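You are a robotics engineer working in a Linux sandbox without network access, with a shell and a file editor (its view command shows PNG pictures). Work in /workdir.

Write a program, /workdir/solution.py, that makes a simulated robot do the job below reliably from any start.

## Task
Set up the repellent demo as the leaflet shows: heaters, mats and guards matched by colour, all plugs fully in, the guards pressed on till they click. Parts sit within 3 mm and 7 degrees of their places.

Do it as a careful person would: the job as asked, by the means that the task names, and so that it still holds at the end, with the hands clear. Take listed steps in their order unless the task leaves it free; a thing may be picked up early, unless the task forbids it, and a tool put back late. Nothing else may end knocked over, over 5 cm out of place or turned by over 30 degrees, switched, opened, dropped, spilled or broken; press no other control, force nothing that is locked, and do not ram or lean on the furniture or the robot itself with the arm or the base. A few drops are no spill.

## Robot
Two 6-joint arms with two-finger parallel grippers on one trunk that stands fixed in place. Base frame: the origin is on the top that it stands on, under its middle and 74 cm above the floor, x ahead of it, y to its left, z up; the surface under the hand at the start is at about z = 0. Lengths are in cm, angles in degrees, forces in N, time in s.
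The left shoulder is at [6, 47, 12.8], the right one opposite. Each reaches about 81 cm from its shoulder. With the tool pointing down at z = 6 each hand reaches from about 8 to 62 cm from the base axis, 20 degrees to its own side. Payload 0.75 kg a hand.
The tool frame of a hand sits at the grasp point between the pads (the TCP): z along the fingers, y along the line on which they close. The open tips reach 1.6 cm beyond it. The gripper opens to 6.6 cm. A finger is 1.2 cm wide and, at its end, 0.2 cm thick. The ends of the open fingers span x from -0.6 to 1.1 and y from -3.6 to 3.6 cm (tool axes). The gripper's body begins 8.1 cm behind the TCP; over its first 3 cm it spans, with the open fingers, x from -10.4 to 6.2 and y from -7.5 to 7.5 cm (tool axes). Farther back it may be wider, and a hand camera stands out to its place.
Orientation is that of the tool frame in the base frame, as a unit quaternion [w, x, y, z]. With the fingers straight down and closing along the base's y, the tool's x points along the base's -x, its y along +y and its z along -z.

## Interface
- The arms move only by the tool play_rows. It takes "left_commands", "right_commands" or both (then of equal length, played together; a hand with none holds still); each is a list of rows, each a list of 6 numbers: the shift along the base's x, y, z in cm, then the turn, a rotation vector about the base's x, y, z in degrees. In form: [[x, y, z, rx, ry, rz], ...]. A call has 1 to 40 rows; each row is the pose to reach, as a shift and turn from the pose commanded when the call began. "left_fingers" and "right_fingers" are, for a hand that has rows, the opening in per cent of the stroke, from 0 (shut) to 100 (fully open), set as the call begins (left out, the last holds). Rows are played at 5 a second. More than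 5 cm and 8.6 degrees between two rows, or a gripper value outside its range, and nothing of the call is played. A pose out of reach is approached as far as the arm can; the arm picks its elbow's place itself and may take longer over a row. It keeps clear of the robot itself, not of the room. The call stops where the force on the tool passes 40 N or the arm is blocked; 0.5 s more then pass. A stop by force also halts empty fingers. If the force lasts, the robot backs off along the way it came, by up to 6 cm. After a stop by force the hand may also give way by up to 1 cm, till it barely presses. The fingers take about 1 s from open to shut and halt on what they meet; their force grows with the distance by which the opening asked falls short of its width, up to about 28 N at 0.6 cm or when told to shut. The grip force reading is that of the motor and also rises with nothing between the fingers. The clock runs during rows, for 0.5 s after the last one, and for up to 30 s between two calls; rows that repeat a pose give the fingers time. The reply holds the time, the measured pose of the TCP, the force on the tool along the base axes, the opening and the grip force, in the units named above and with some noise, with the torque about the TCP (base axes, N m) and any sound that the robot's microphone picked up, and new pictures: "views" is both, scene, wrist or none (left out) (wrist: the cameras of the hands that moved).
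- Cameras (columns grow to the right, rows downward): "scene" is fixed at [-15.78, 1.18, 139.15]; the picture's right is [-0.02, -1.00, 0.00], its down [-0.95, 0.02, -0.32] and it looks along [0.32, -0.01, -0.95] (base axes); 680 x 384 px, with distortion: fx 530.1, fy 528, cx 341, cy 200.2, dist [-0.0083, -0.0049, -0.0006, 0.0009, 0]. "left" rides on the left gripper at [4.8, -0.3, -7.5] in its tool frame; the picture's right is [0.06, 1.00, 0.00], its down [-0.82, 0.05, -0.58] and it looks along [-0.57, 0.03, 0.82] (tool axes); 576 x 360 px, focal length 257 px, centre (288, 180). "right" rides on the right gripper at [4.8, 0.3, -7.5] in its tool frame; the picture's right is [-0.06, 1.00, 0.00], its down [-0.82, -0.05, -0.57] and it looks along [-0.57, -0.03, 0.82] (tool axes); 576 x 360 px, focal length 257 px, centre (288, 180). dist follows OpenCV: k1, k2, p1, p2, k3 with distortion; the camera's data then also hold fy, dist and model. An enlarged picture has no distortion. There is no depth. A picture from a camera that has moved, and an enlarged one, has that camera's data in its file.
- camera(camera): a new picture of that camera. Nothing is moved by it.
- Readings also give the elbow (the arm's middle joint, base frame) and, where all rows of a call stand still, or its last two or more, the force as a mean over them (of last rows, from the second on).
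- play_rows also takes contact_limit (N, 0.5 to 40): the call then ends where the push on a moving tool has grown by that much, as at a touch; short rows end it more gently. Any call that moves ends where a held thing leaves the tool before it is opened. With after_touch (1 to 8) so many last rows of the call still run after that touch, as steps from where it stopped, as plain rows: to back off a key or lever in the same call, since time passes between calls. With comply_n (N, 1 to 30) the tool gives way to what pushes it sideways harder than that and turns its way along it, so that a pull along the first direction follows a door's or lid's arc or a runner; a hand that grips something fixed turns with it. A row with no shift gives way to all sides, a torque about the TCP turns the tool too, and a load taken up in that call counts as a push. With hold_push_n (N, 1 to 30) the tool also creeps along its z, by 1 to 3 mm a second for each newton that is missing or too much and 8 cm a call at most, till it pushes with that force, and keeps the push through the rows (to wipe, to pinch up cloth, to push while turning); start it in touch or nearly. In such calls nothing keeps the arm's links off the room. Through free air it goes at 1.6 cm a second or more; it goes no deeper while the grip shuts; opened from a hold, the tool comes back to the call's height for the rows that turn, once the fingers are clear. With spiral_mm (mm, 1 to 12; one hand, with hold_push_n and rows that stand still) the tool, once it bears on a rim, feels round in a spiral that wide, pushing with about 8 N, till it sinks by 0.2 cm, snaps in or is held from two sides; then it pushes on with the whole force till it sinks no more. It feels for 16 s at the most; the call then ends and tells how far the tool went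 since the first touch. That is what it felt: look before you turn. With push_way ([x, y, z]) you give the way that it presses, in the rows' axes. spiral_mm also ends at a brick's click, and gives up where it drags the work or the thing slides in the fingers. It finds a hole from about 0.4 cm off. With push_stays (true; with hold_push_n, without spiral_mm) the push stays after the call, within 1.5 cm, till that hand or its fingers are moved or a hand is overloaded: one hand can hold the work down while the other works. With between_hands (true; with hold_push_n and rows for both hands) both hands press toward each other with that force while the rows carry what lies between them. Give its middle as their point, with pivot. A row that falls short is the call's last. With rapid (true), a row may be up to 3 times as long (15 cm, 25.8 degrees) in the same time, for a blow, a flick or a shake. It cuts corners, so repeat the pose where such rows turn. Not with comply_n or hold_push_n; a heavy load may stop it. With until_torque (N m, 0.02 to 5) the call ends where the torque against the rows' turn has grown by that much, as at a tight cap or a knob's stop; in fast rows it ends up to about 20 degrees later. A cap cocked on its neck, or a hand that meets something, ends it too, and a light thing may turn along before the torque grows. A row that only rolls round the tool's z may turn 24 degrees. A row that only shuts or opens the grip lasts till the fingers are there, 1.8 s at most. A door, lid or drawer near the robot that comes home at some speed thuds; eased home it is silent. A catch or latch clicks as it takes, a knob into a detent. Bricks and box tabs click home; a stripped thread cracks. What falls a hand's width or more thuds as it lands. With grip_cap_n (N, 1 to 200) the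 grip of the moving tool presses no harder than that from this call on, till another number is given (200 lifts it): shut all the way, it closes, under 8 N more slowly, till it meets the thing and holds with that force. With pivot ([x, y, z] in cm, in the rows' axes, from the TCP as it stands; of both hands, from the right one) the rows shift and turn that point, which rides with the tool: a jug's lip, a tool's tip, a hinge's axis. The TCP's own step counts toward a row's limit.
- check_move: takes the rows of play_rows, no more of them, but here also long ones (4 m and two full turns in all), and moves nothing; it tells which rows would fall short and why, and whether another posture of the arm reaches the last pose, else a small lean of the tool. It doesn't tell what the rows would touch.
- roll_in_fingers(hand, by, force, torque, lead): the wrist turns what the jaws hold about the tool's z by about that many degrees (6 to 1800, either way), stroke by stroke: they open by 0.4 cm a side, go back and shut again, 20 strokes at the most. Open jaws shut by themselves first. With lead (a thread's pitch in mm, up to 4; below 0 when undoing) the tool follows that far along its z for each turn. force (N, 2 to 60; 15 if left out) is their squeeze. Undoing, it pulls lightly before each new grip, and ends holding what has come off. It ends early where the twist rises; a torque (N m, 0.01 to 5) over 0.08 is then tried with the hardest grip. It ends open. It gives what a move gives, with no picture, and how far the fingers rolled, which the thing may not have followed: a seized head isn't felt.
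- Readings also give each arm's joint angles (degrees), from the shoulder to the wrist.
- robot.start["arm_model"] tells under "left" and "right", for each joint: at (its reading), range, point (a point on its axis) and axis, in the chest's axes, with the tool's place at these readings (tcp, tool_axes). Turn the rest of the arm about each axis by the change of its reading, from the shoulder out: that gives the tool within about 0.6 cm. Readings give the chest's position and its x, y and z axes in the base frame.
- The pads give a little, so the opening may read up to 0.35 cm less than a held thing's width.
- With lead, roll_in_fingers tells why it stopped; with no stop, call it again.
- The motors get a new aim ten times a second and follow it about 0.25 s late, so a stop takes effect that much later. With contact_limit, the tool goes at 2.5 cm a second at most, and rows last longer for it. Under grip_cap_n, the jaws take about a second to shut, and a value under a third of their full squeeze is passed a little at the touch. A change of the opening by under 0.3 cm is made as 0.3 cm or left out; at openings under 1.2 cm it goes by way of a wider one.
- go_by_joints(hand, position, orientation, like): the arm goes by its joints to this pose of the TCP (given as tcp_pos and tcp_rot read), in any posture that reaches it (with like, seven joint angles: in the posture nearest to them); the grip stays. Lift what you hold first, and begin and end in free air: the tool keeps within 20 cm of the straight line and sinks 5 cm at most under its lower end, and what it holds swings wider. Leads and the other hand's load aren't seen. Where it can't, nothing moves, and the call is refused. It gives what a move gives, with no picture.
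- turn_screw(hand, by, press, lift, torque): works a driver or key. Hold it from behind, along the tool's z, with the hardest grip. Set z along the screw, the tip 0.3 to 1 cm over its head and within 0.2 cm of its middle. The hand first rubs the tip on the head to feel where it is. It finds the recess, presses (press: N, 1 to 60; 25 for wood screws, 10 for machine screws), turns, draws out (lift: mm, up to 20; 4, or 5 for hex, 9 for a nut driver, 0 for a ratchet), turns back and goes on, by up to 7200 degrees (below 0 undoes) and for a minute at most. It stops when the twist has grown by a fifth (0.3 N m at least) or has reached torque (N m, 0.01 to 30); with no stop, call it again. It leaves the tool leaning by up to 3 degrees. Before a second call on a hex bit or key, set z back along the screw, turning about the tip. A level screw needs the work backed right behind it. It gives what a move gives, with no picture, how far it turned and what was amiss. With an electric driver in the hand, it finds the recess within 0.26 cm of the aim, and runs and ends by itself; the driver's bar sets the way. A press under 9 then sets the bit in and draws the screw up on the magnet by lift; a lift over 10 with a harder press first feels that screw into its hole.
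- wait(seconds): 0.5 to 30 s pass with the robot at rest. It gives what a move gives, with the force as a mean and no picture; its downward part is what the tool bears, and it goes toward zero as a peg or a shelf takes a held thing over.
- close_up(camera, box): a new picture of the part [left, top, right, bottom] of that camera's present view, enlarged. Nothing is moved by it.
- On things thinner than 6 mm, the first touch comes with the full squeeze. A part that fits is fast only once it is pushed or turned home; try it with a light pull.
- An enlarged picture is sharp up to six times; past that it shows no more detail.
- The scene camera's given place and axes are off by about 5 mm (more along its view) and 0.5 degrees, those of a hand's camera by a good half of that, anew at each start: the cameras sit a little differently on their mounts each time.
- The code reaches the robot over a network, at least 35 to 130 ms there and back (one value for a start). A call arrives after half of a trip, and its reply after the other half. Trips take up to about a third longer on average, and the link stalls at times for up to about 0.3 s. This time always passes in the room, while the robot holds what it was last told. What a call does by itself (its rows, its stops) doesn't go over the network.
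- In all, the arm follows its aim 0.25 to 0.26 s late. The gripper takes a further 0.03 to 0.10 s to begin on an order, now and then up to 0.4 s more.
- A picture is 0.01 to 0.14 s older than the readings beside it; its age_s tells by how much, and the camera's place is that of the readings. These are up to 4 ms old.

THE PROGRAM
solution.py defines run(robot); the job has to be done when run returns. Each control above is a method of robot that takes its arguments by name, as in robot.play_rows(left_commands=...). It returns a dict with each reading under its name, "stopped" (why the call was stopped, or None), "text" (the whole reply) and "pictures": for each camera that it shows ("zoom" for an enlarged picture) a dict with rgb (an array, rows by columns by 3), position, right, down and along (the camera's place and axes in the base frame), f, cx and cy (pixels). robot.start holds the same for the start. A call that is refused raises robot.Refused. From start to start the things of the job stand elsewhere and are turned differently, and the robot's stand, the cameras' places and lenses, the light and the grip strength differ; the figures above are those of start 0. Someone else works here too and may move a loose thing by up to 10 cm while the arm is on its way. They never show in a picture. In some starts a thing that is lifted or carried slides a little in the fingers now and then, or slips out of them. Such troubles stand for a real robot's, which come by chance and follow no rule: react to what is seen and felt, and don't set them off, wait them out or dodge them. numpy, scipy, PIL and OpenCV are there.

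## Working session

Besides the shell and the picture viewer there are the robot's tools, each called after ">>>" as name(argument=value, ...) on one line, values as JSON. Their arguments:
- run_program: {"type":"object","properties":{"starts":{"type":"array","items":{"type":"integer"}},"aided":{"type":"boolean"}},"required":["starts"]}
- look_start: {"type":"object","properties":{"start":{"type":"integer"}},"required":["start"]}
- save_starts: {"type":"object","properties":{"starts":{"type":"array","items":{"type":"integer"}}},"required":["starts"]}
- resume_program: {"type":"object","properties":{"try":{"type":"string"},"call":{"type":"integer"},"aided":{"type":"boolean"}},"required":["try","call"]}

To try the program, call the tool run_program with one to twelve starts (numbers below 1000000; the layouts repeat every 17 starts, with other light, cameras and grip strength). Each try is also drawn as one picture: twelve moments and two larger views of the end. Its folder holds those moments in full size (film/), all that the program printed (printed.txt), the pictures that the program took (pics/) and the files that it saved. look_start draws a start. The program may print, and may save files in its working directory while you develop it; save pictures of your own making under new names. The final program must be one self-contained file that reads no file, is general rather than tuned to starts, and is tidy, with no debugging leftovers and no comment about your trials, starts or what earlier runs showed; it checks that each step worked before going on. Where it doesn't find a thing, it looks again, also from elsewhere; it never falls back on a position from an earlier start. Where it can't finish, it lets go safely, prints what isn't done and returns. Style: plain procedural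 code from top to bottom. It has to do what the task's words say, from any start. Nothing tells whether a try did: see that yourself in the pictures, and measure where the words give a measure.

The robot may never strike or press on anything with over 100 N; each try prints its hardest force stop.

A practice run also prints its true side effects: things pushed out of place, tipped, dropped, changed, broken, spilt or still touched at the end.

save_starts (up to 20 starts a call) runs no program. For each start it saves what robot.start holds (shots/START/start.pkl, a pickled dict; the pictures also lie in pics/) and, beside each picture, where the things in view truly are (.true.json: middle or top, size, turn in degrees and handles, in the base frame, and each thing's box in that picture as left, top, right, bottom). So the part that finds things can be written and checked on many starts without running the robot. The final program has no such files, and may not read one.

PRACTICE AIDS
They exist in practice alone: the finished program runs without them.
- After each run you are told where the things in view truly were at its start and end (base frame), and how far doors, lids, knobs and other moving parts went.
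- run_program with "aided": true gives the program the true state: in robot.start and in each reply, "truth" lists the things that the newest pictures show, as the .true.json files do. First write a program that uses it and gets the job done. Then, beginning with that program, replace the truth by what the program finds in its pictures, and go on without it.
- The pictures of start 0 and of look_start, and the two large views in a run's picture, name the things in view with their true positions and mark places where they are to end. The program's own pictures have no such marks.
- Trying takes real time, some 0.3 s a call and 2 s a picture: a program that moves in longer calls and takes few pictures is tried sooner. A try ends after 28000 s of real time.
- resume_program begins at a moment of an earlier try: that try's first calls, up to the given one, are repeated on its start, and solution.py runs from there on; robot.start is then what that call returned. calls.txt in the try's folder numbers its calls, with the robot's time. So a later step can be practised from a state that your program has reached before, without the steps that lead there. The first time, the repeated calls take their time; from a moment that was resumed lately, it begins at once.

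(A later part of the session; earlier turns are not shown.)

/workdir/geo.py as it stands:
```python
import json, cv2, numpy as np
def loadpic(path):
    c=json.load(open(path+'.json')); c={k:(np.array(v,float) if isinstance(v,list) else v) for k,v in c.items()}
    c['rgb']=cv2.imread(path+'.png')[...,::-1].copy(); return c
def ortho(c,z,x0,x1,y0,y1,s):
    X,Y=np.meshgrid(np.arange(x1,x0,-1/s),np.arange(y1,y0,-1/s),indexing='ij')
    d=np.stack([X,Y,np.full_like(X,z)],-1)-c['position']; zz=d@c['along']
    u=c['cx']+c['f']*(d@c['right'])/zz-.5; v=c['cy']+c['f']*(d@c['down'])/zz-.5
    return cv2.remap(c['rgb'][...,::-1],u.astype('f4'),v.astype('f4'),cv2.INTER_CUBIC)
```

```bash
cd /workdir && cat src/45_find.py src/50_plan.py
```

```text
# ---------------------------------------------------------------- finding the things

FURNITURE = ("leaflet", "plug holder", "mat holder")
FLIPS = (np.eye(4), turn(Z, 180), turn(X, 180), turn(Y, 180))
DIRECTIONS = np.array([d for d in itertools.product((-1, 0, 1), repeat=3) if any(d)], float)

def corners(b, grow=0.0):
    return b["middle"] + np.array(list(itertools.product((-1, 1), repeat=3))) * (b["half"] + grow)


def outer_points(name):
    return np.vstack([corners(b) for b in MODELS[name]["boxes"]])


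def skin(b):
    """Points on the faces of a box, and the area vector that each stands for."""
    half = b["half"] - 0.1 * b["radius"]
    counts = np.ceil((4 + 0.3 * half.max()) * half / half.max()).astype(int)
    points, areas = [], []
    for k, s in itertools.product(range(3), (-1, 1)):
        steps = [[s] if j == k else (np.arange(counts[j]) + 0.5) / counts[j] * 2 - 1 for j in range(3)]
        face = np.array(list(itertools.product(*steps))) * half + b["middle"]
        points += list(face)
        areas += [s * np.eye(3)[k] * 4 * half.prod() / half[k] / len(face)] * len(face)
    return np.array(points), np.array(areas)


def paint(mask, view, points):
    """Fill the outline of some points, unless they reach behind the camera."""
    if apply(inv(view["pose"]), points)[:, 2].min() > 1:
        cv2.fillConvexPoly(mask, cv2.convexHull(np.clip(project(view, points), -9000, 9000).astype(np.int32)), 1)


def evidence(view, name):
    """Where the view shows the thing's colour, with all left out that the robot and known things account for."""
    colour = MODELS[name]["boxes"][0]["colour"]
    hidden = view["blind"].copy()
    for other, T in STATE["things"].items():
        for b in MODELS[other]["boxes"] if other != name else ():
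            if b["colour"] == colour or other in ("leaflet", "card"):
                paint(hidden, view, apply(T, corners(b, 1.5 if other == "leaflet" else 0.3)))
        for p in MODELS[other]["patches"] if other == "board" else ():
            if p["colour"] == colour:
                paint(hidden, view, apply(T, corners({"middle": p["middle"], "half": np.r_[p["half"], 0]}, 0.3)))
    for x, y, z, radius in view["robot"]:
        paint(hidden, view, np.array([x, y, z]) + radius * unit(DIRECTIONS))
    own = view["maps"][COLOURS.index(colour)]
    if colour not in TINTS:
        plain = (1 - view["maps"][:len(TINTS)].max(0)) * (1 - hidden)
        light = cv2.medianBlur(view["light"], 3)
        light = light / np.percentile(np.r_[light[(plain > 0.9) & (light > 0.6)][::7], 1], 50 if name != "leaflet" else 30)
        ramp = ([1.12, 1.24], [0, 1]) if colour == "white" else ([0.2, 0.3, 0.62, 0.72], [0, 1, 1, 0])
        own = cv2.medianBlur((plain * np.interp(light, *ramp)).astype(np.float32), 3 if colour == "white" else 5)
    own = cv2.morphologyEx(own, cv2.MORPH_CLOSE, np.ones((21, 21) if name == "leaflet" else (7, 7)))
    own = cv2.GaussianBlur(own * (1 - hidden), (0, 0), 0.7)
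    return {**view, "own": own, "blind": hidden, "sums": cv2.integral(own)}


def overlap(name, poses, views):
    """For each pose of the thing: how well its outline and the colour's blotch cover one another, from 0 to 1."""
    body = MODELS[name]["boxes"][0]
    points, areas = skin(body)
    both, either, looks = np.zeros((3, len(poses)))
    for view in views:
        size = np.array(view["own"].shape[::-1])
        local = inv(view["pose"]) @ poses
        middle = local[:, :3, :3] @ body["middle"] + local[:, :3, 3]
        beyond = np.abs(middle[:, :2] + middle[:, 2:] * (view["centre"] - size / 2) / view["focal"]) - middle[:, 2:] * size / 2 / view["focal"]
        index = np.flatnonzero((middle[:, 2] > 5) & (beyond.max(1) < 1.5 * body["half"].max()))
        at = points @ local[index, :3, :3].transpose(0, 2, 1) + local[index, None, :3, 3]
        depth = np.maximum(at[..., 2], 1)
        pixels = at[..., :2] / depth[..., None] * view["focal"] + view["centre"] + 0.5
        weight = np.maximum(-(areas @ local[index, :3, :3].transpose(0, 2, 1) * at).sum(2), 0) / depth ** 3 * view["focal"].prod()
        seen = weight * in_sight(view, pixels, 0)
        u, v = np.clip(pixels, 0, size - 1).astype(int).transpose(2, 0, 1)
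        around = middle[index, None] + (np.linalg.norm(body["half"]) + 0.7) * unit(DIRECTIONS)
        around = np.clip(around[..., :2] / np.maximum(around[..., 2:], 1) * view["focal"] + view["centre"], 0, size).astype(int)
        (u0, v0), (u1, v1) = around.min(1).T, around.max(1).T
        blotch = view["sums"][v1, u1] - view["sums"][v0, u1] - view["sums"][v1, u0] + view["sums"][v0, u0]
        common = np.minimum((seen * view["own"][v, u]).sum(1), blotch)
        share = seen.sum(1) / weight.sum(1)
        trust = share * (middle[index, 2] / view["focal"][0]) ** 1.5
        both[index] += trust * common
        either[index] += trust * (seen.sum(1) + blotch - common)
        looks[index] += share
    return both / (either + 1e-9) * looks / (looks + 0.7)


def blotches(name, views):
    """Places on the table where the views show about as much of the thing's colour as it has."""
    body = MODELS[name]["boxes"][0]
    sides = np.sort(2 * body["half"])
    spots = []
    for view in views:
        _, _, stats, centres = cv2.connectedComponentsWithStats((view["own"] > 0.5).astype(np.uint8))
        places = on_level(view, centres[1:], sides[1] / 2)
        area = stats[1:, 4] * (apply(inv(view["pose"]), places)[:, 2] / view["focal"][0]) ** 2
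        spots += list(places[(area > 0.15 * sides[0] * sides[2]) & (area < 3 * sides[1] * sides[2])
                             & (np.abs(places[:, :2] - [33, 0]) < [40, 72]).all(1)])
    apart = []
    for spot in spots:
        if all(np.linalg.norm(spot - other) > 1 + 0.1 * sides[2] for other in apart):
            apart.append(spot)
    return apart


def upended(ups, step=15):
    """All the ways to stand with one of the given own directions up."""
    tips = [turn(unit(np.cross(up, Z)) if angle(up, Z) < 179 else X, angle(up, Z)) for up in np.array(ups, float)]
    return [turn(Z, yaw) @ tip for tip in tips for yaw in range(0, 360, step)]


def resting(name, spots, turns):
    """Poses of a thing that touch the table, with its body's middle over one of the spots."""
    middle = MODELS[name]["boxes"][0]["middle"]
    turns = [R @ shift(*-middle) for R in turns]
    return [shift(x, y, -apply(R, outer_points(name))[:, 2].min()) @ R for R in turns for x, y, _ in spots]


def climb(name, views, poses, count, axes=Z):
    """The best of the poses, each shifted and turned about the given base axes till it covers the colour best."""
    body = MODELS[name]["boxes"][0]
    poses = np.array(poses).reshape(-1, 4, 4)
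    score = overlap(name, poses, views)
    best = np.argsort(-score)[:count]
    poses, score = poses[best] @ shift(*body["middle"]), score[best]
    for spread in np.geomspace(1, 0.15, 10):
        tries = np.repeat(poses[:, None], 30, 1)
        tries[..., :3, 3] += RANDOM.normal(0, spread * (0.5 + 0.08 * body["half"].max()), (len(poses), 30, 3))
        tries[..., :3, :3] = Rotation.from_rotvec(RANDOM.normal(0, 0.12 * spread, (30, 3)) * axes).as_matrix() @ tries[..., :3, :3]
        lowest = (tries[..., 2, :3] @ (corners(body) - body["middle"]).T).min(-1) + tries[..., 2, 3]
        tries[..., 2, 3] += np.clip(lowest, *(0, 0) if name in FURNITURE else (-0.4, 9)) - lowest
        scores = overlap(name, tries.reshape(-1, 4, 4) @ shift(*-body["middle"]), views).reshape(-1, 30)
        better = scores.max(1) > score
        poses[better], score = tries[better, scores[better].argmax(1)], np.maximum(score, scores.max(1))
    return [poses[k] @ shift(*-body["middle"]) for k in np.argsort(-score)]


def occluders(name):
    """The known things that may hide a part of this one."""
    return [(MODELS[other], T) for other, T in STATE["things"].items() if other not in (name, "unseen")]


def lay(name, T, views, slack, reaches=(10, 5, 3)):
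    """Fit a thing's edges to the views; gives the pose and the share of the edges that each view bears out."""
    model, others = MODELS[name], occluders(name)
    views = [view for view in views if len(visible_edges(model, T, view)["index"]) > 12]
    found = fit(model, T, views, slack, reaches, others)
    each = [fit(model, found["pose"], [view], (0.3, 0.3, 0.3, 1, 1, 1), (4, 3), others) for view in views]
    return found["pose"], joint_share(each)


def distinct(name, poses, distance, degrees):
    """The poses without those that nearly repeat an earlier one."""
    middle, kept = shift(*MODELS[name]["boxes"][0]["middle"]), []
    for T in poses:
        gaps = [gap(T @ middle @ flip, other @ middle) for other in kept for flip in FLIPS]
        if all(apart > distance or turned > degrees for apart, turned in gaps):
            kept.append(T)
    return kept


def seats(name):
    """Where the mat holder has a seat for this thing."""
    if "mat holder" not in STATE["things"]:
        return []
    places = [shift(x, -2.8, 1.5) for x in (-5.5, 0, 5.5)] if name.endswith("mat") else [shift(0, 3.5, 0.4)] * (name == "card")
    return [STATE["things"]["mat holder"] @ flip @ place for flip in FLIPS[:2] for place in places]


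def candidates(name, views):
    """The likeliest poses of a thing in views of the whole table, each with its merit, the best first."""
    shown = [evidence(view, name) for view in views]
    if name == "leaflet":
        poses = resting(name, list(itertools.product(range(45, 80, 4), range(-32, 33, 4), [0])),
                        [turn(Z, yaw) @ turn(X, -28) for yaw in range(-130, -49, 10)])
    else:
        poses = resting(name, blotches(name, shown), upended([Z] if name in FURNITURE else [X, Y, Z]))
    poses = distinct(name, climb(name, shown, poses, 20), 3, 180)[:3]
    seated = np.array(seats(name)).reshape(-1, 4, 4)
    if overlap(name, seated, shown).max(initial=0) > 0.2:
        poses = [seated[overlap(name, seated, shown).argmax()]]
    laid = [lay(name, T, views, (1, 1, 0.3, 1, 1, 8) if name in FURNITURE else (0.5, 0.5, 0.5, 4, 4, 4)) for T in poses]
    return sorted([(share * overlap(name, T[None], shown)[0] ** 0.5, T) for T, share in laid], key=lambda item: -item[0])


def closest_pose(name, views, guess):
    """The pose, in any attitude near a guess, that close views bear out best, and its share of edges."""
    model, others = MODELS[name], occluders(name)
    middle = shift(*model["boxes"][0]["middle"])
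    shown, spot = [evidence(view, name) for view in views], [(guess @ middle)[:3, 3]]
    poses = [guess]
    if name not in FURNITURE:
        slanted = [up for up in itertools.product(range(-2, 3), range(3), range(-2, 3)) if np.abs(up).max() == 2]
        for ups, count, axes in (([X], 3, Z), ([Y], 3, Z), ([Z], 4, Z), (slanted, 14, 1)):
            poses += distinct(name, climb(name, shown, resting(name, spot, upended(ups)), 4 * count, axes), 1, 12)[:count]
        poses += [T @ middle @ FLIPS[2] @ inv(middle) for T in poses]
    results = []
    for view in views:
        fits = [fit(model, slide(model, T, view, 12, others), [view], (1, 1, 1, 12, 12, 12), (12, 6, 3), others) for T in poses]
        for found in sorted(fits, key=lambda r: -r["share"] * r["count"] / (r["count"] + 15))[:5]:
            each = [fit(model, slide(model, found["pose"], other, 14, others), [other], (0.4, 0.4, 0.4, 2, 2, 2), (8, 5, 3), others)
                    for other in views]
            results.append((mean_pose([r["pose"] for r in each]), joint_share(each)))
    return max(results, key=lambda item: item[1])


def mean_pose(poses):
    return poses[0] @ pose_of(np.mean([six_of(inv(poses[0]) @ T) for T in poses], 0))


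def joint_share(fits):
    """The share of the visible edges that were found, over several fits."""
    return sum(r["count"] for r in fits) / (sum(r["count"] / (r["share"] + 1e-6) for r in fits) + 8)


def survey():
    """Find the rough poses of all things that are not in their places yet."""
    things = STATE["things"]
    for hand in HANDS:
        set_fingers(hand, 6.6)
        park(hand)
    things["unseen"] = np.eye(4)
    views = overview()
    groups = [FURNITURE[:1], FURNITURE[1:], ["card"], *([f"{scent} {kind}" for kind in ("heater", "guard", "mat")] for scent in SCENTS), ["cover"]]
    for name in set(things) - set(STATE["done"]) - {"board"}:
        del things[name]
    for group in groups:
        pending = [name for name in group if name not in STATE["done"]]
        while pending:
            found = {name: candidates(name, views) for name in pending}
            name = max(pending, key=lambda name: found[name][0][0] if found[name] else 0)
            STATE["leads"][name] = [T for merit, T in found[name] if merit > 0.08]
            if found[name] and found[name][0][0] > (0.3 if name.endswith(("heater", "guard")) else 0.15):
                things[name] = found[name][0][1]
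            pending.remove(name)


def inspect(name, guess):
    """Look at a thing closely from several sides; tells whether it is there."""
    body = MODELS[name]["boxes"][0]
    centre, radius = apply(guess, body["middle"]), np.linalg.norm(body["half"])
    hand = HANDS[int(centre[1] < 0)]
    park(HANDS[hand == "left"])
    set_fingers(hand, 6.6)
    choices = viewpoints(hand, centre, 22 + radius, (15, 35, 50), (-60, 0, 60))
    choices = [T for T in choices if len(visible_edges(MODELS[name], guess, view_from(hand, T), occluders(name))["index"])
               > 0.6 * len(visible_edges(MODELS[name], guess, view_from(hand, T))["index"])]
    views, share = [], 0
    while choices and len(views) < 4 and (len(views) < 2 or share < 0.72):
        views += look_from(hand, choices, centre + (radius + 4) * unit(DIRECTIONS), 0)
        sight = expected_view(hand)["pose"][:3, 3] - centre
        choices = [T for T in choices[1:] if angle(view_from(hand, T)["pose"][:3, 3] - centre, sight) > 38]
        if len(views) > 1 or (views and not choices):
            pose, share = closest_pose(name, views, guess)
            if share < 0.3:
                break
    if share > 0.58:
        STATE["things"][name] = pose
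    return share > 0.58


def locate(name):
    """Make sure of a thing's pose: where it was last seen, or else wherever a new survey shows it."""
    things = STATE["things"]
    if name in things and inspect(name, things[name]):
        return
    for _ in range(2):
        if any(inspect(name, guess) for guess in STATE["leads"].pop(name, [])[name in things:]):
            return
        survey()
        if name in things and inspect(name, things[name]):
            return
    raise Trouble(f"the {name} was not found")

# ---------------------------------------------------------------- planning the grasps

# How far each kind of thing sinks from its first touch to its seat.
SINK = {"cover": BLADE, "heater": BLADE, "mat": 1.6, "guard": 0.8, "card": 1.7}
# Pinches: the thing's axis that the fingers close on, its width there, the point between them,
# how far the fingertips go past that point, and a price for the less handy ones.
PINCHES = {
    "cover": [(Y, 0.8, (0, 0, 1.25), 0.4, 0), (X, 2.6, (0, 0, 1.25), 0.4, 1), (X, 3.6, (0, 0, 0.15), 0.4, 4), (Y, 3.2, (0, 0, 0.15), 0.4, 4)],
    "heater": [(Y, 5.2, (0, 0, 2), 0.8, 0), (X, 4.4, (0, 0, 2), 0.8, 0.5), (Y, 5.2, (0, 0, 1.8), -0.6, 3), (X, 4.4, (0, 0, 1.8), -0.8, 3),
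               (Z, 3.4, (0, 1.7, 1.7), 0, 4), (Z, 3.4, (0, -1.7, 1.7), 0, 4)],
    "mat": [(Y, 0.3, (0, 0, 3), 0.45, 0)],
    "guard": [(Y, 1.8, (0, 0, 1.9), 0.45, 0), (X, 3.6, (0, 0, 1.9), 0.4, 0), (Z, 2.9, (0, 0, 1.45), 0.4, 3)],
    "card": [(Y, 0.3, (0, 0, 11.3), 0.9, 0)],
}


def kind_of(name):
    return name.split()[-1]


def host_of(name):
    """The thing that this one is fitted to."""
    return name.split()[0] + " heater" if kind_of(name) in ("mat", "guard") else "board"


def seat_on_host(name):
    """The thing's place in its host's frame."""
    kind = kind_of(name)
    if kind == "card":
        return shift(0, RAIL_Y, RAIL_TOP - SINK[kind])
    if kind in ("mat", "guard"):
        return shift(z=COLLAR_TOP - SINK[kind])
    return shift(SOCKETS["spare" if kind == "cover" else name.split()[0]], 0, STRIP_TOP)


def grasps(name):
    """The ways to hold a thing, each with the tool's pose in the thing's frame."""
    itself, found = boxes_of([(MODELS[name], np.eye(4))]), []
    for (axis, width, point, past, price), pitch, roll in itertools.product(PINCHES[kind_of(name)], range(0, 360, 5), (0, 180)):
        ahead = X if axis[2] else -Z
        G = shift(*point) @ turn(axis, pitch) @ frame(np.cross(axis, ahead), axis, ahead, np.zeros(3)) @ turn(Z, roll) @ shift(-0.3, 0, past - 1.6)
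        opening = min(width + 1.8, 6.6)
        sweep = np.vstack([placed(G @ shift(z=-back), hand_balls(gape)) for back, gape in ((0, width + 0.3), (0, opening), (1.5, opening))])
        if clearances(sweep, itself, -np.inf).min() > 0.05 and (past > 0.3 or pitch % 15 == 0):
            found.append({"pose": G, "width": width, "opening": opening, "price": price, "tilt": angle(G[:3, 2], -Z)})
    return found


def strain(hand, T, opening, room, rise):
    """A price for having the tool at this pose and for coming to it; infinite where that can't be done."""
    if T[2, 2] > -0.45:
        return np.inf
    slack, clear = np.inf, np.inf
    balls = hand_balls(opening)
    balls[2 * len(FINGER):, 3] += 0.3
    for pose in (T, T @ shift(z=-3.5), raised(T, rise)):
        joints = joints_for(hand, pose)
        slack = min(slack, spare(joints))
        clear = min(clear, arm_clearance(hand, joints, balls, room)) if slack > 2 else 0
        if clear < 0.1:
            return np.inf
    return 0.4 / clear + 6 / slack


def ways_to_take(name, pose, options, rooms):
    """For each (hand, grasp) that can take the thing from this pose or put it there: its price."""
    prices = {(hand, k): strain(hand, pose @ GRASPS[name][k]["pose"], GRASPS[name][k]["opening"], rooms[hand], 3.5) for hand, k in options}
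    return {key: price for key, price in prices.items() if price < np.inf}


def ways_to_fit(name, seat, options, rooms):
    """For each (hand, grasp) that can fit the thing to this seat: its price, and the seat turned as it needs."""
    rise = 4 if kind_of(name) == "guard" else 3
    found = {}
    for (hand, k), flip in itertools.product(options, FLIPS[:1 if name == "card" else 2]):
        grasp = GRASPS[name][k]
        if grasp["tilt"] < 56:
            price = strain(hand, seat @ flip @ grasp["pose"], grasp["width"] + 1, rooms[hand], rise) + (grasp["tilt"] / 25) ** 2 + grasp["price"]
            if price < found.get((hand, k), [np.inf])[0]:
                found[hand, k] = price, seat @ flip
    return found


def stops(name):
    """Poses in which the thing may be set down on its way: on free parts of the table, or a mat in a free slot."""
    things, kind = STATE["things"], kind_of(name)
    if kind == "mat":
        return [things[f"{scent} heater"] @ seat_on_host(name) @ flip for scent in SCENTS for flip in FLIPS[:2]
                if f"{scent} heater" in STATE["done"] and f"{scent} mat" not in STATE["done"] + [name]]
    spots = np.array(list(itertools.product(range(12, 50, 4), range(-36, 37, 4), [9], [0])), float)
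    room = surroundings("left", [name], alone=True)
    free = clearances(spots, {**room, "half": room["half"] + np.tile([0, 0, 9], len(room["radius"]))})
    chosen = []
    for spot in spots[np.argsort(np.abs(spots[:, 1]) / 12 - np.minimum(free, 8))]:
        if free[(spots == spot).all(1)][0] > 5 and all(np.linalg.norm(spot - other) > 11 for other in chosen):
            chosen.append(spot)
    ups = {"heater": [X, -X, Y, -Y], "guard": [Z, Y, -Y], "cover": [Z], "card": []}[kind]
    return resting(name, [spot[:3] for spot in chosen[:7]], upended(ups, 30)) if ups else []


def plan(name):
    """The next move for a thing: a hand, a grasp, the pose to take it to, and whether that is its place."""
    things = STATE["things"]
    rooms = {hand: surroundings(hand, [name], alone=True) for hand in HANDS}
    options = [(hand, k) for hand in HANDS for k in range(len(GRASPS[name]))]
    takes = ways_to_take(name, things[name], options, rooms)
    fits = ways_to_fit(name, things[host_of(name)] @ seat_on_host(name), options, rooms)
    moves = [(takes[key] + fits[key][0], key, fits[key][1], True) for key in takes if key in fits]
    takes = {key: price + GRASPS[name][key[1]]["price"] for key, price in takes.items()}
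    firsts, seconds = sorted(takes, key=takes.get), sorted(fits, key=lambda key: fits[key][0])
    for stop in stops(name) if takes else ():
        bar = min([move[0] for move in moves], default=np.inf) - 4
        puts = ways_to_take(name, stop, [key for key in firsts if takes[key] < bar - 2][::3], rooms)
        if puts:
            key = min(puts, key=lambda key: puts[key] + takes[key])
            first = takes[key] + puts[key]
            onward = ways_to_take(name, stop, [key for key in seconds if first + fits[key][0] < bar][::3], rooms)
            rest = min([price + fits[key][0] for key, price in onward.items()], default=50 + abs(stop[1, 3]))
            moves.append((first + rest + 3, key, stop, False))
    if not moves:
        raise Trouble(f"there is no way to take the {name}")
    price, (hand, k), goal, final = min(moves, key=lambda move: move[0])
    STATE["price"] = price  #DBG
    return hand, GRASPS[name][k], goal, final


STEPS = ["cover", *(f"{scent} {kind}" for kind in ("heater", "mat", "guard") for scent in SCENTS), "card"]
GRASPS = {name: grasps(name) for name in STEPS}
```

```bash
cd /workdir && cat src/60_handle.py exp/e12.py exp/log.py dev.py build
```

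```text
# ---------------------------------------------------------------- handling

TIP = np.array([0.3, 0, 1.6])
# The hardest grip, and the hardest push, for each kind of thing.
GRIP = {"cover": 200, "heater": 200, "mat": 15, "guard": 200, "card": 200}
PUSH = {"cover": 30, "heater": 30, "mat": 12, "guard": 30, "card": 14}


def other_hand(hand):
    return HANDS[hand == "left"]


def refit(name, T, views, slack, others, reach=16):
    """A thing's pose near T, found by its edges."""
    model = MODELS[name]
    starts = [T] + [slide(model, T, view, reach, others) for view in views]
    fits = [fit(model, start, views, slack, (10, 5, 3), others, T) for start in starts]
    return max(fits, key=lambda r: r["count"])


def confirm(hand, name):
    """Look at a thing that lies before the hand, and correct its pose."""
    things = STATE["things"]
    view = look(hand, apply(things[name], outer_points(name)), 40)
    found = refit(name, things[name], [view], (0.4, 0.4, 0.4, 2, 2, 2), occluders(name), 36)
    print("   confirm", view["id"], round(found["share"], 2), row_between(things[name], found["pose"]))  #DBG
    if found["share"] < 0.5 or found["count"] < 12:
        raise Trouble(f"the {name} is not where it was")
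    things[name] = found["pose"]


def check_hold(hand):
    arm = ARMS[hand]
    if arm["opening"] < arm["width"] - min(0.6, 0.75 * arm["width"]):
        name, arm["load"] = arm["load"], None
        raise Trouble(f"the {name} slipped out of the fingers")


def take(hand, name, grasp):
    """Pick a thing up."""
    arm, things = ARMS[hand], STATE["things"]
    park(other_hand(hand))
    set_fingers(hand, grasp["opening"])
    before = things[name] @ grasp["pose"] @ shift(z=-3.5)
    travel(hand, next(T for T in (before @ shift(z=-3.5), raised(before, 3), before) if leeway(hand, T) > 0))
    confirm(hand, name)
    glide(hand, things[name] @ grasp["pose"] @ shift(z=-3.5))
    confirm(hand, name)
    goal = things[name] @ grasp["pose"]
    for back, within in ((2.5, 0.2), (0.5, 0.15)):
        glide(hand, goal @ shift(z=-back))
        settle(hand, goal @ shift(z=-back), TIP, within, 3)
    settle(hand, goal, TIP)
    print("   at grasp", miss_at(hand, goal, TIP), arm["force"])  #DBG
    play(hand, [arm["aim"]] * 8, 0, grip_cap_n=GRIP[kind_of(name)])
    print("   closed", arm["opening"], miss_at(hand, goal, TIP), arm["force"])  #DBG
    if abs(arm["opening"] - grasp["width"] + 0.1) > 0.45:
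        set_fingers(hand, grasp["opening"])
        glide(hand, before)
        raise Trouble(f"the {name} was not gripped as planned")
    arm.update(load=name, width=grasp["width"], grip=inv(tool_pose(hand)) @ things.pop(name))
    for height in (0.8, 2, 3.5):
        glide(hand, raised(goal, height), 0.3)
    print("   lifted", arm["opening"], arm["force"])  #DBG
    check_hold(hand)


def post_watch(hand, spot):
    """Bring the other hand to where its camera sees a spot from the side; gives the cameras that see it."""
    watcher = other_hand(hand)
    own = expected_view(hand)["pose"][:3, 3] - spot
    room = boxes_of([(MODELS[name], T) for name, T in STATE["things"].items()], placed(tool_pose(hand), hand_balls(ARMS[hand]["opening"])))
    choices = []
    for T in [T for distance in (24, 32, 40) for T in viewpoints(watcher, spot, distance, (45, 57, 68), (-40, 0, 40))]:
        sight = view_from(watcher, T)["pose"][:3, 3] - spot
        line = np.linspace([*(spot + 3.5 * unit(sight)), 0.6], [*(spot + sight), 0.6], 25)
        if clearances(line, room).min() > 0:
            choices.append((abs(unit(sight) @ unit(own)) + np.linalg.norm(sight) / 60 - 0.5 * abs(unit(sight) @ tool_pose(hand)[:3, 1]), T))
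    for _, T in sorted(choices, key=lambda item: item[0])[:8]:
        way = route(watcher, T, 4)
        if way:
            follow(watcher, way)
            return [hand, watcher]
    return [hand]


def sight(hand, cameras, host, seat):
    """See how the held thing stands to its host; gives the pose of the tool that would have it in its seat."""
    arm, things = ARMS[hand], STATE["things"]
    name = arm["load"]
    held = tool_pose(hand) @ arm["grip"]
    points = np.vstack([apply(held, outer_points(name)), apply(seat, 3.5 * unit(DIRECTIONS))])
    views = [look(camera, points, 25) for camera in cameras]
    for view in views:
        others = occluders(host) + [(MODELS[name], held)]
        found = refit(host, things[host], [view], (0.4, 0.4, 0.4, 0.6, 0.6, 1.5), others, 30)
        print("    host", view["id"], round(found["share"], 2), round(found["count"]), row_between(seat, found["pose"] @ inv(things[host]) @ seat))  #DBG
        view["fix"] = things[host] @ inv(found["pose"])
        view["pose"] = view["fix"] @ view["pose"]
        if view is not views[0]:
            mask_fingers(view, views[0]["fix"] @ tool_pose(hand), arm["opening"])
    tool = views[0]["fix"] @ tool_pose(hand)
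    found = refit(name, tool @ arm["grip"], views, (0.3, 0.3, 0.3, 4, 4, 4), occluders(name))
    print("    held", round(found["share"], 2), round(found["count"]), "slid", row_between(tool @ arm["grip"], found["pose"]), "off", row_between(seat, found["pose"]))  #DBG
    STATE.setdefault("dbg", []).append((name, host, [(v["id"], v["pose"]) for v in views], found["pose"], things[host]))  #DBG
    arm["grip"] = inv(tool) @ found["pose"]
    return inv(views[0]["fix"]) @ seat @ inv(arm["grip"])


def lower(hand, goal, point, until):
    """Go down toward the goal in small steps, keeping to its line, to the given height over it or till something resists."""
    arm, lag = ARMS[hand], 0.0
    for _ in range(40):
        miss = miss_at(hand, goal, point)
        if -miss[2] < until or lag > 0.4:
            break
        step = 0.1 if np.linalg.norm(miss[:2]) < 0.1 else 0.04
        nudge(hand, np.r_[0.7 * miss[:2], -step, 0.3 * miss[3:]], point, 0.4 * (lag < 0.15))
        sunk = miss_at(hand, goal, point)[2] - miss[2]
        lag = max(0.0, lag + step - 1.5 * sunk)
        print("     lower", miss_at(hand, goal, point), arm["force"], round(lag, 2))  #DBG
    return -miss_at(hand, goal, point)[2]


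def push(hand, goal, point, most):
    """Press down, harder and harder, up to a force; gives the height that is left over the goal."""
    force, height = 6.0, -miss_at(hand, goal, point)[2]
    for _ in range(30):
        reply = bear(hand, point, force)
        before, height = height, -miss_at(hand, goal, point)[2]
        print("     push", force, miss_at(hand, goal, point), ARMS[hand]["force"], [l for l in reply["text"].split("\n") if "sound" in l or "click" in l])  #DBG
        if height < -0.5 or (force >= most and before - height < 0.03):
            break
        if before - height < 0.08:
            force = min(force + 5, most)
    while ARMS[hand]["force"][2] > 5 and force > -30:
        bear(hand, point, 1)
        force -= 5
    return height


def let_go(hand, grasp):
    """Open the fingers and back away from the thing."""
    arm = ARMS[hand]
    STATE["things"][arm["load"]] = tool_pose(hand) @ arm["grip"]
    arm["load"] = None
    play(hand, [arm["aim"]] * 5, min(grasp["width"] + 1.2, 6.6))
    rest(hand)
    glide(hand, tool_pose(hand) @ shift(z=-3.5), 0.4)


def set_down(hand, pose, grasp):
    """Put the held thing on the table."""
    arm = ARMS[hand]
    travel(hand, raised(pose @ inv(arm["grip"]), 3.5), 0.7)
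    check_hold(hand)
    goal = pose @ inv(arm["grip"])
    glide(hand, raised(goal, 1.2))
    settle(hand, raised(goal, 1.0), TIP, 0.15)
    lower(hand, goal, TIP, -0.8)
    let_go(hand, grasp)


def insert(hand, host, seat, grasp):
    """Fit the held thing into its seat on the host."""
    arm = ARMS[hand]
    name = arm["load"]
    sink = SINK[kind_of(name)]
    clear = 2.7 if kind_of(name) == "guard" else sink
    travel(hand, raised(seat @ inv(arm["grip"]), clear + 1.4), 0.7)
    check_hold(hand)
    cameras = post_watch(hand, seat[:3, 3] + (sink + 0.3 if kind_of(name) in ("mat", "card") else 0.5) * Z)
    goal = sight(hand, cameras, host, seat)
    lead = -BLADE * Z if kind_of(name) in ("heater", "cover") else np.zeros(3)
    settle(hand, raised(goal, clear + 1.0), apply(arm["grip"], lead), 0.12)
    lower(hand, goal, apply(arm["grip"], lead), sink + 0.6)
    goal = sight(hand, cameras, host, seat)
    height = lower(hand, goal, apply(arm["grip"], lead), 0)
    sight(hand, cameras, host, seat)  #DBG
    if height < sink - 0.2:
        height = push(hand, goal, apply(arm["grip"], lead), PUSH[kind_of(name)])
    sight(hand, cameras, host, seat)
    let_go(hand, grasp)
    park(other_hand(hand))


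def place(name):
    """Bring a thing to its place, by way of other places where it has to be gripped anew."""
    things = STATE["things"]
    for _ in range(4):
        locate(name)
        hand, grasp, goal, final = plan(name)
        print(name, hand, "width", grasp["width"], "tilt", round(grasp["tilt"]), "final", final, round(STATE["price"], 1), "call", len(LOG))  #DBG
        take(hand, name, grasp)
        if final:
            insert(hand, host_of(name), goal, grasp)
            things[name] = goal
            STATE["done"].append(name)
            return
        if kind_of(name) == "mat":
            insert(hand, min(STATE["done"], key=lambda host: gap(things[host], goal)[0]), goal, grasp)
        else:
            set_down(hand, goal, grasp)

def main(robot):
    set_up(robot); calibrate(); survey()
    print({k:v[:3,3].round(1).tolist() for k,v in STATE['things'].items()})
    for name in STEPS[:2]+STEPS[4:5]+STEPS[7:8]+STEPS[10:]:
        try: place(name)
        except Trouble as e: print('TROUBLE',e); break

import pickle, time, builtins
LOG=[]; VIEWS=[]; _out=open('trace.txt','w')
def print(*a,**k):
    builtins.print(f'[{len(LOG)}]',*a,file=_out,flush=True)
    if not str(a[0]).startswith(' '): builtins.print(*a)
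class Logged:
    def __init__(s,r): s._r=r; s.start=r.start; s.Refused=r.Refused
    def __getattr__(s,n):
        f=getattr(s._r,n)
        def g(**kw):
            r=f(**kw); LOG.append((n,kw,{k:v for k,v in r.items() if k!='pictures'})); return r
        return g
_make_view=make_view
def make_view(picture,pose):
    v=_make_view(picture,pose); v['id']=len(VIEWS)
    VIEWS.append(dict(call=len(LOG),pic={**picture,'rgb':cv2.imencode('.jpg',picture['rgb'],[1,97])[1]},pose=pose,things=dict(STATE['things']),arms={h:dict(a) for h,a in ARMS.items()}))
    for a in VIEWS[-1]['arms'].values(): a.pop('lens',None)
    return v
np.set_printoptions(precision=2,suppress=True,linewidth=200)
_run=globals().get('main') or run
def run(robot):
    try: _run(Logged(robot))
    finally: pickle.dump(LOG,open('log.pkl','wb')); pickle.dump(VIEWS,open('views.pkl','wb')); pickle.dump(STATE.get('dbg'),open('dbg.pkl','wb'))
import json, glob, pickle, sys, time
for _f in sorted(glob.glob('/workdir/src/*.py')): exec(compile(open(_f).read(),_f,'exec'))
from geo import loadpic
from mont import mont
np.set_printoptions(precision=2,suppress=True,linewidth=200)
def lv(path):
    p=loadpic(path); return make_view(p,camera_pose(p))
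def draw(view,items,s=2,crop=None):
    im=cv2.resize(np.clip(view['rgb'][...,::-1]*140,0,255).astype('u1'),None,fx=s,fy=s,interpolation=cv2.INTER_CUBIC)
    b=cv2.resize(view['blind'],None,fx=s,fy=s,interpolation=cv2.INTER_NEAREST)>0
    im[b,0]=np.minimum(im[b,0].astype(int)+60,255)
    allp=[]
    for it in items:
        m,T=it[:2]; e=visible_edges(m,T,view,it[2] if len(it)>2 else ())
        if not len(e['index']): continue
        off,sc=edge_scores(m,e,view,3); f=(np.minimum(sc/.4,1)/(1+(off/1.3)**4)).max(1)
        for p,q in zip(e['pixel'],f):
            cv2.circle(im,tuple(np.round(((p+.5)*s-.5)*16).astype(int)),16,(0,255,0) if q>.5 else (0,0,255),-1,cv2.LINE_AA,4)
        allp.append(e['pixel'])
    if crop and allp:
        a=np.vstack(allp)*s; c=(a.max(0)+a.min(0))/2; h=max((a.max(0)-a.min(0)).max()/2*crop,20)
        im=cv2.getRectSubPix(im,(int(2*h),int(2*h)),tuple(c))
    return im
def bundle(build,par,free,obs,iters=6,slack=(5,5,5,20,20,20),reach=4):
    """obs: list of [T,view]; jointly refines poses and named parameters"""
    par=dict(par)
    for it in range(iters):
        m=build(par); H=np.eye(len(free))/.3**2; g=np.zeros(len(free)); res=[]
        ms=[build({**par,k:par[k]+1e-4}) for k in free]
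        for o in obs:
            T,v=o[:2]; r=fit(m,T,[v],slack,(reach,3),o[2] if len(o)>2 else ()); T=o[0]=r['pose']
            e=visible_edges(m,T,v,o[2] if len(o)>2 else ()); off,sc=edge_scores(m,e,v,reach); w=max(1.,reach*.7**(it+1))
            me=sc**2/(1+(off/w)**2)**2; b=me.argmax(1); rows=np.arange(len(b)); W=me[rows,b]; d=off[rows,b]; i=e['index']
            D=np.zeros((len(i),len(free)))
            for j,m2 in enumerate(ms):
                if m2['point'].shape!=m['point'].shape: continue
                D[:,j]=(((m2['point'][i]-m['point'][i])*e['slope'][:,:3]).sum(1)+(m2['radius'][i]-m['radius'][i])*np.linalg.norm(e['slope'][:,:3],axis=1))/1e-4
            J=e['slope']; A=J.T@(W[:,None]*J)+np.diag(1/np.square(slack)); B=J.T@(W[:,None]*D); Ai=np.linalg.inv(A)
            H+=D.T@(W[:,None]*D)-B.T@Ai@B; g+=D.T@(W*d)-B.T@Ai@(J.T@(W*d)); res.append((r['share'],np.sqrt((W*d*d).sum()/(W.sum()+1e-9))))
        dx=np.linalg.solve(H,g)
        for k,x in zip(free,dx): par[k]+=x
    sd=np.sqrt(np.diag(np.linalg.inv(H)))
    print(' '.join(f'{k}={par[k]:.3f}({s:.3f})' for k,s in zip(free,sd))); print('share,rms',np.array(res).T)
    return par
def rp(r,h):
    q=r[h+'_tcp_rot']; T=shift(*r[h+'_tcp_pos']); T[:3,:3]=Rotation.from_quat([q[1],q[2],q[3],q[0]]).as_matrix(); return T
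def reload_view(v):
    w=make_view(dict(rgb=np.clip(v['rgb'].astype('f4')*120,0,255),f=v['focal'][0],cx=v['centre'][0]+.5,cy=v['centre'][1]+.5),v['pose']); w['blind']=v['blind']; w['tool']=v.get('tool'); return w
def shots(run):
    S,tr,b=pickle.load(open(run+'/shots.pkl','rb')); return [(t,reload_view(v)) for t,h,v in S],tr,b
def views(run): return pickle.load(open(run+'/views.pkl','rb'))
def getview(d):
    v=make_view({**d['pic'],'rgb':cv2.imdecode(d['pic']['rgb'],1)},d['pose']); v['cam']='scene'
    for h,a in d['arms'].items():
        ARMS[h].update(a)
    for h,a in d['arms'].items():
        if np.linalg.norm(tool_pose(h)[:3,3]-d['pose'][:3,3])<11: mask_fingers(v,tool_pose(h),a['opening']); v['tool']=tool_pose(h); v['cam']=h
    STATE['things']=dict(d['things']); v['robot']=robot_balls(v['cam']); return v
def truth(run):
    out={}
    for n,kw,r in pickle.load(open(run+'/log.pkl','rb')):
        for t in r.get('truth') or []: out[t['name'].replace('repellent ','').replace('socket ','').replace('scent ','')]=t
    return out
def layout(n):
    out={}
    for f in glob.glob(f'/workdir/shots/{n%17}/pics/*.true.json'):
        j=json.load(open(f))
        for t in (j['things'] if isinstance(j,dict) else j): out[t['name'].replace('repellent ','').replace('socket ','').replace('scent ','')]=t
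    return out
#!/bin/bash
# ./build final | ./build [exp file]
if [ "$1" = final ]; then cat src/*.py | grep -v '#DBG' > solution.py; else cat src/*.py $1 exp/log.py > solution.py; fi
python3 -m py_compile solution.py && wc -l solution.py
```

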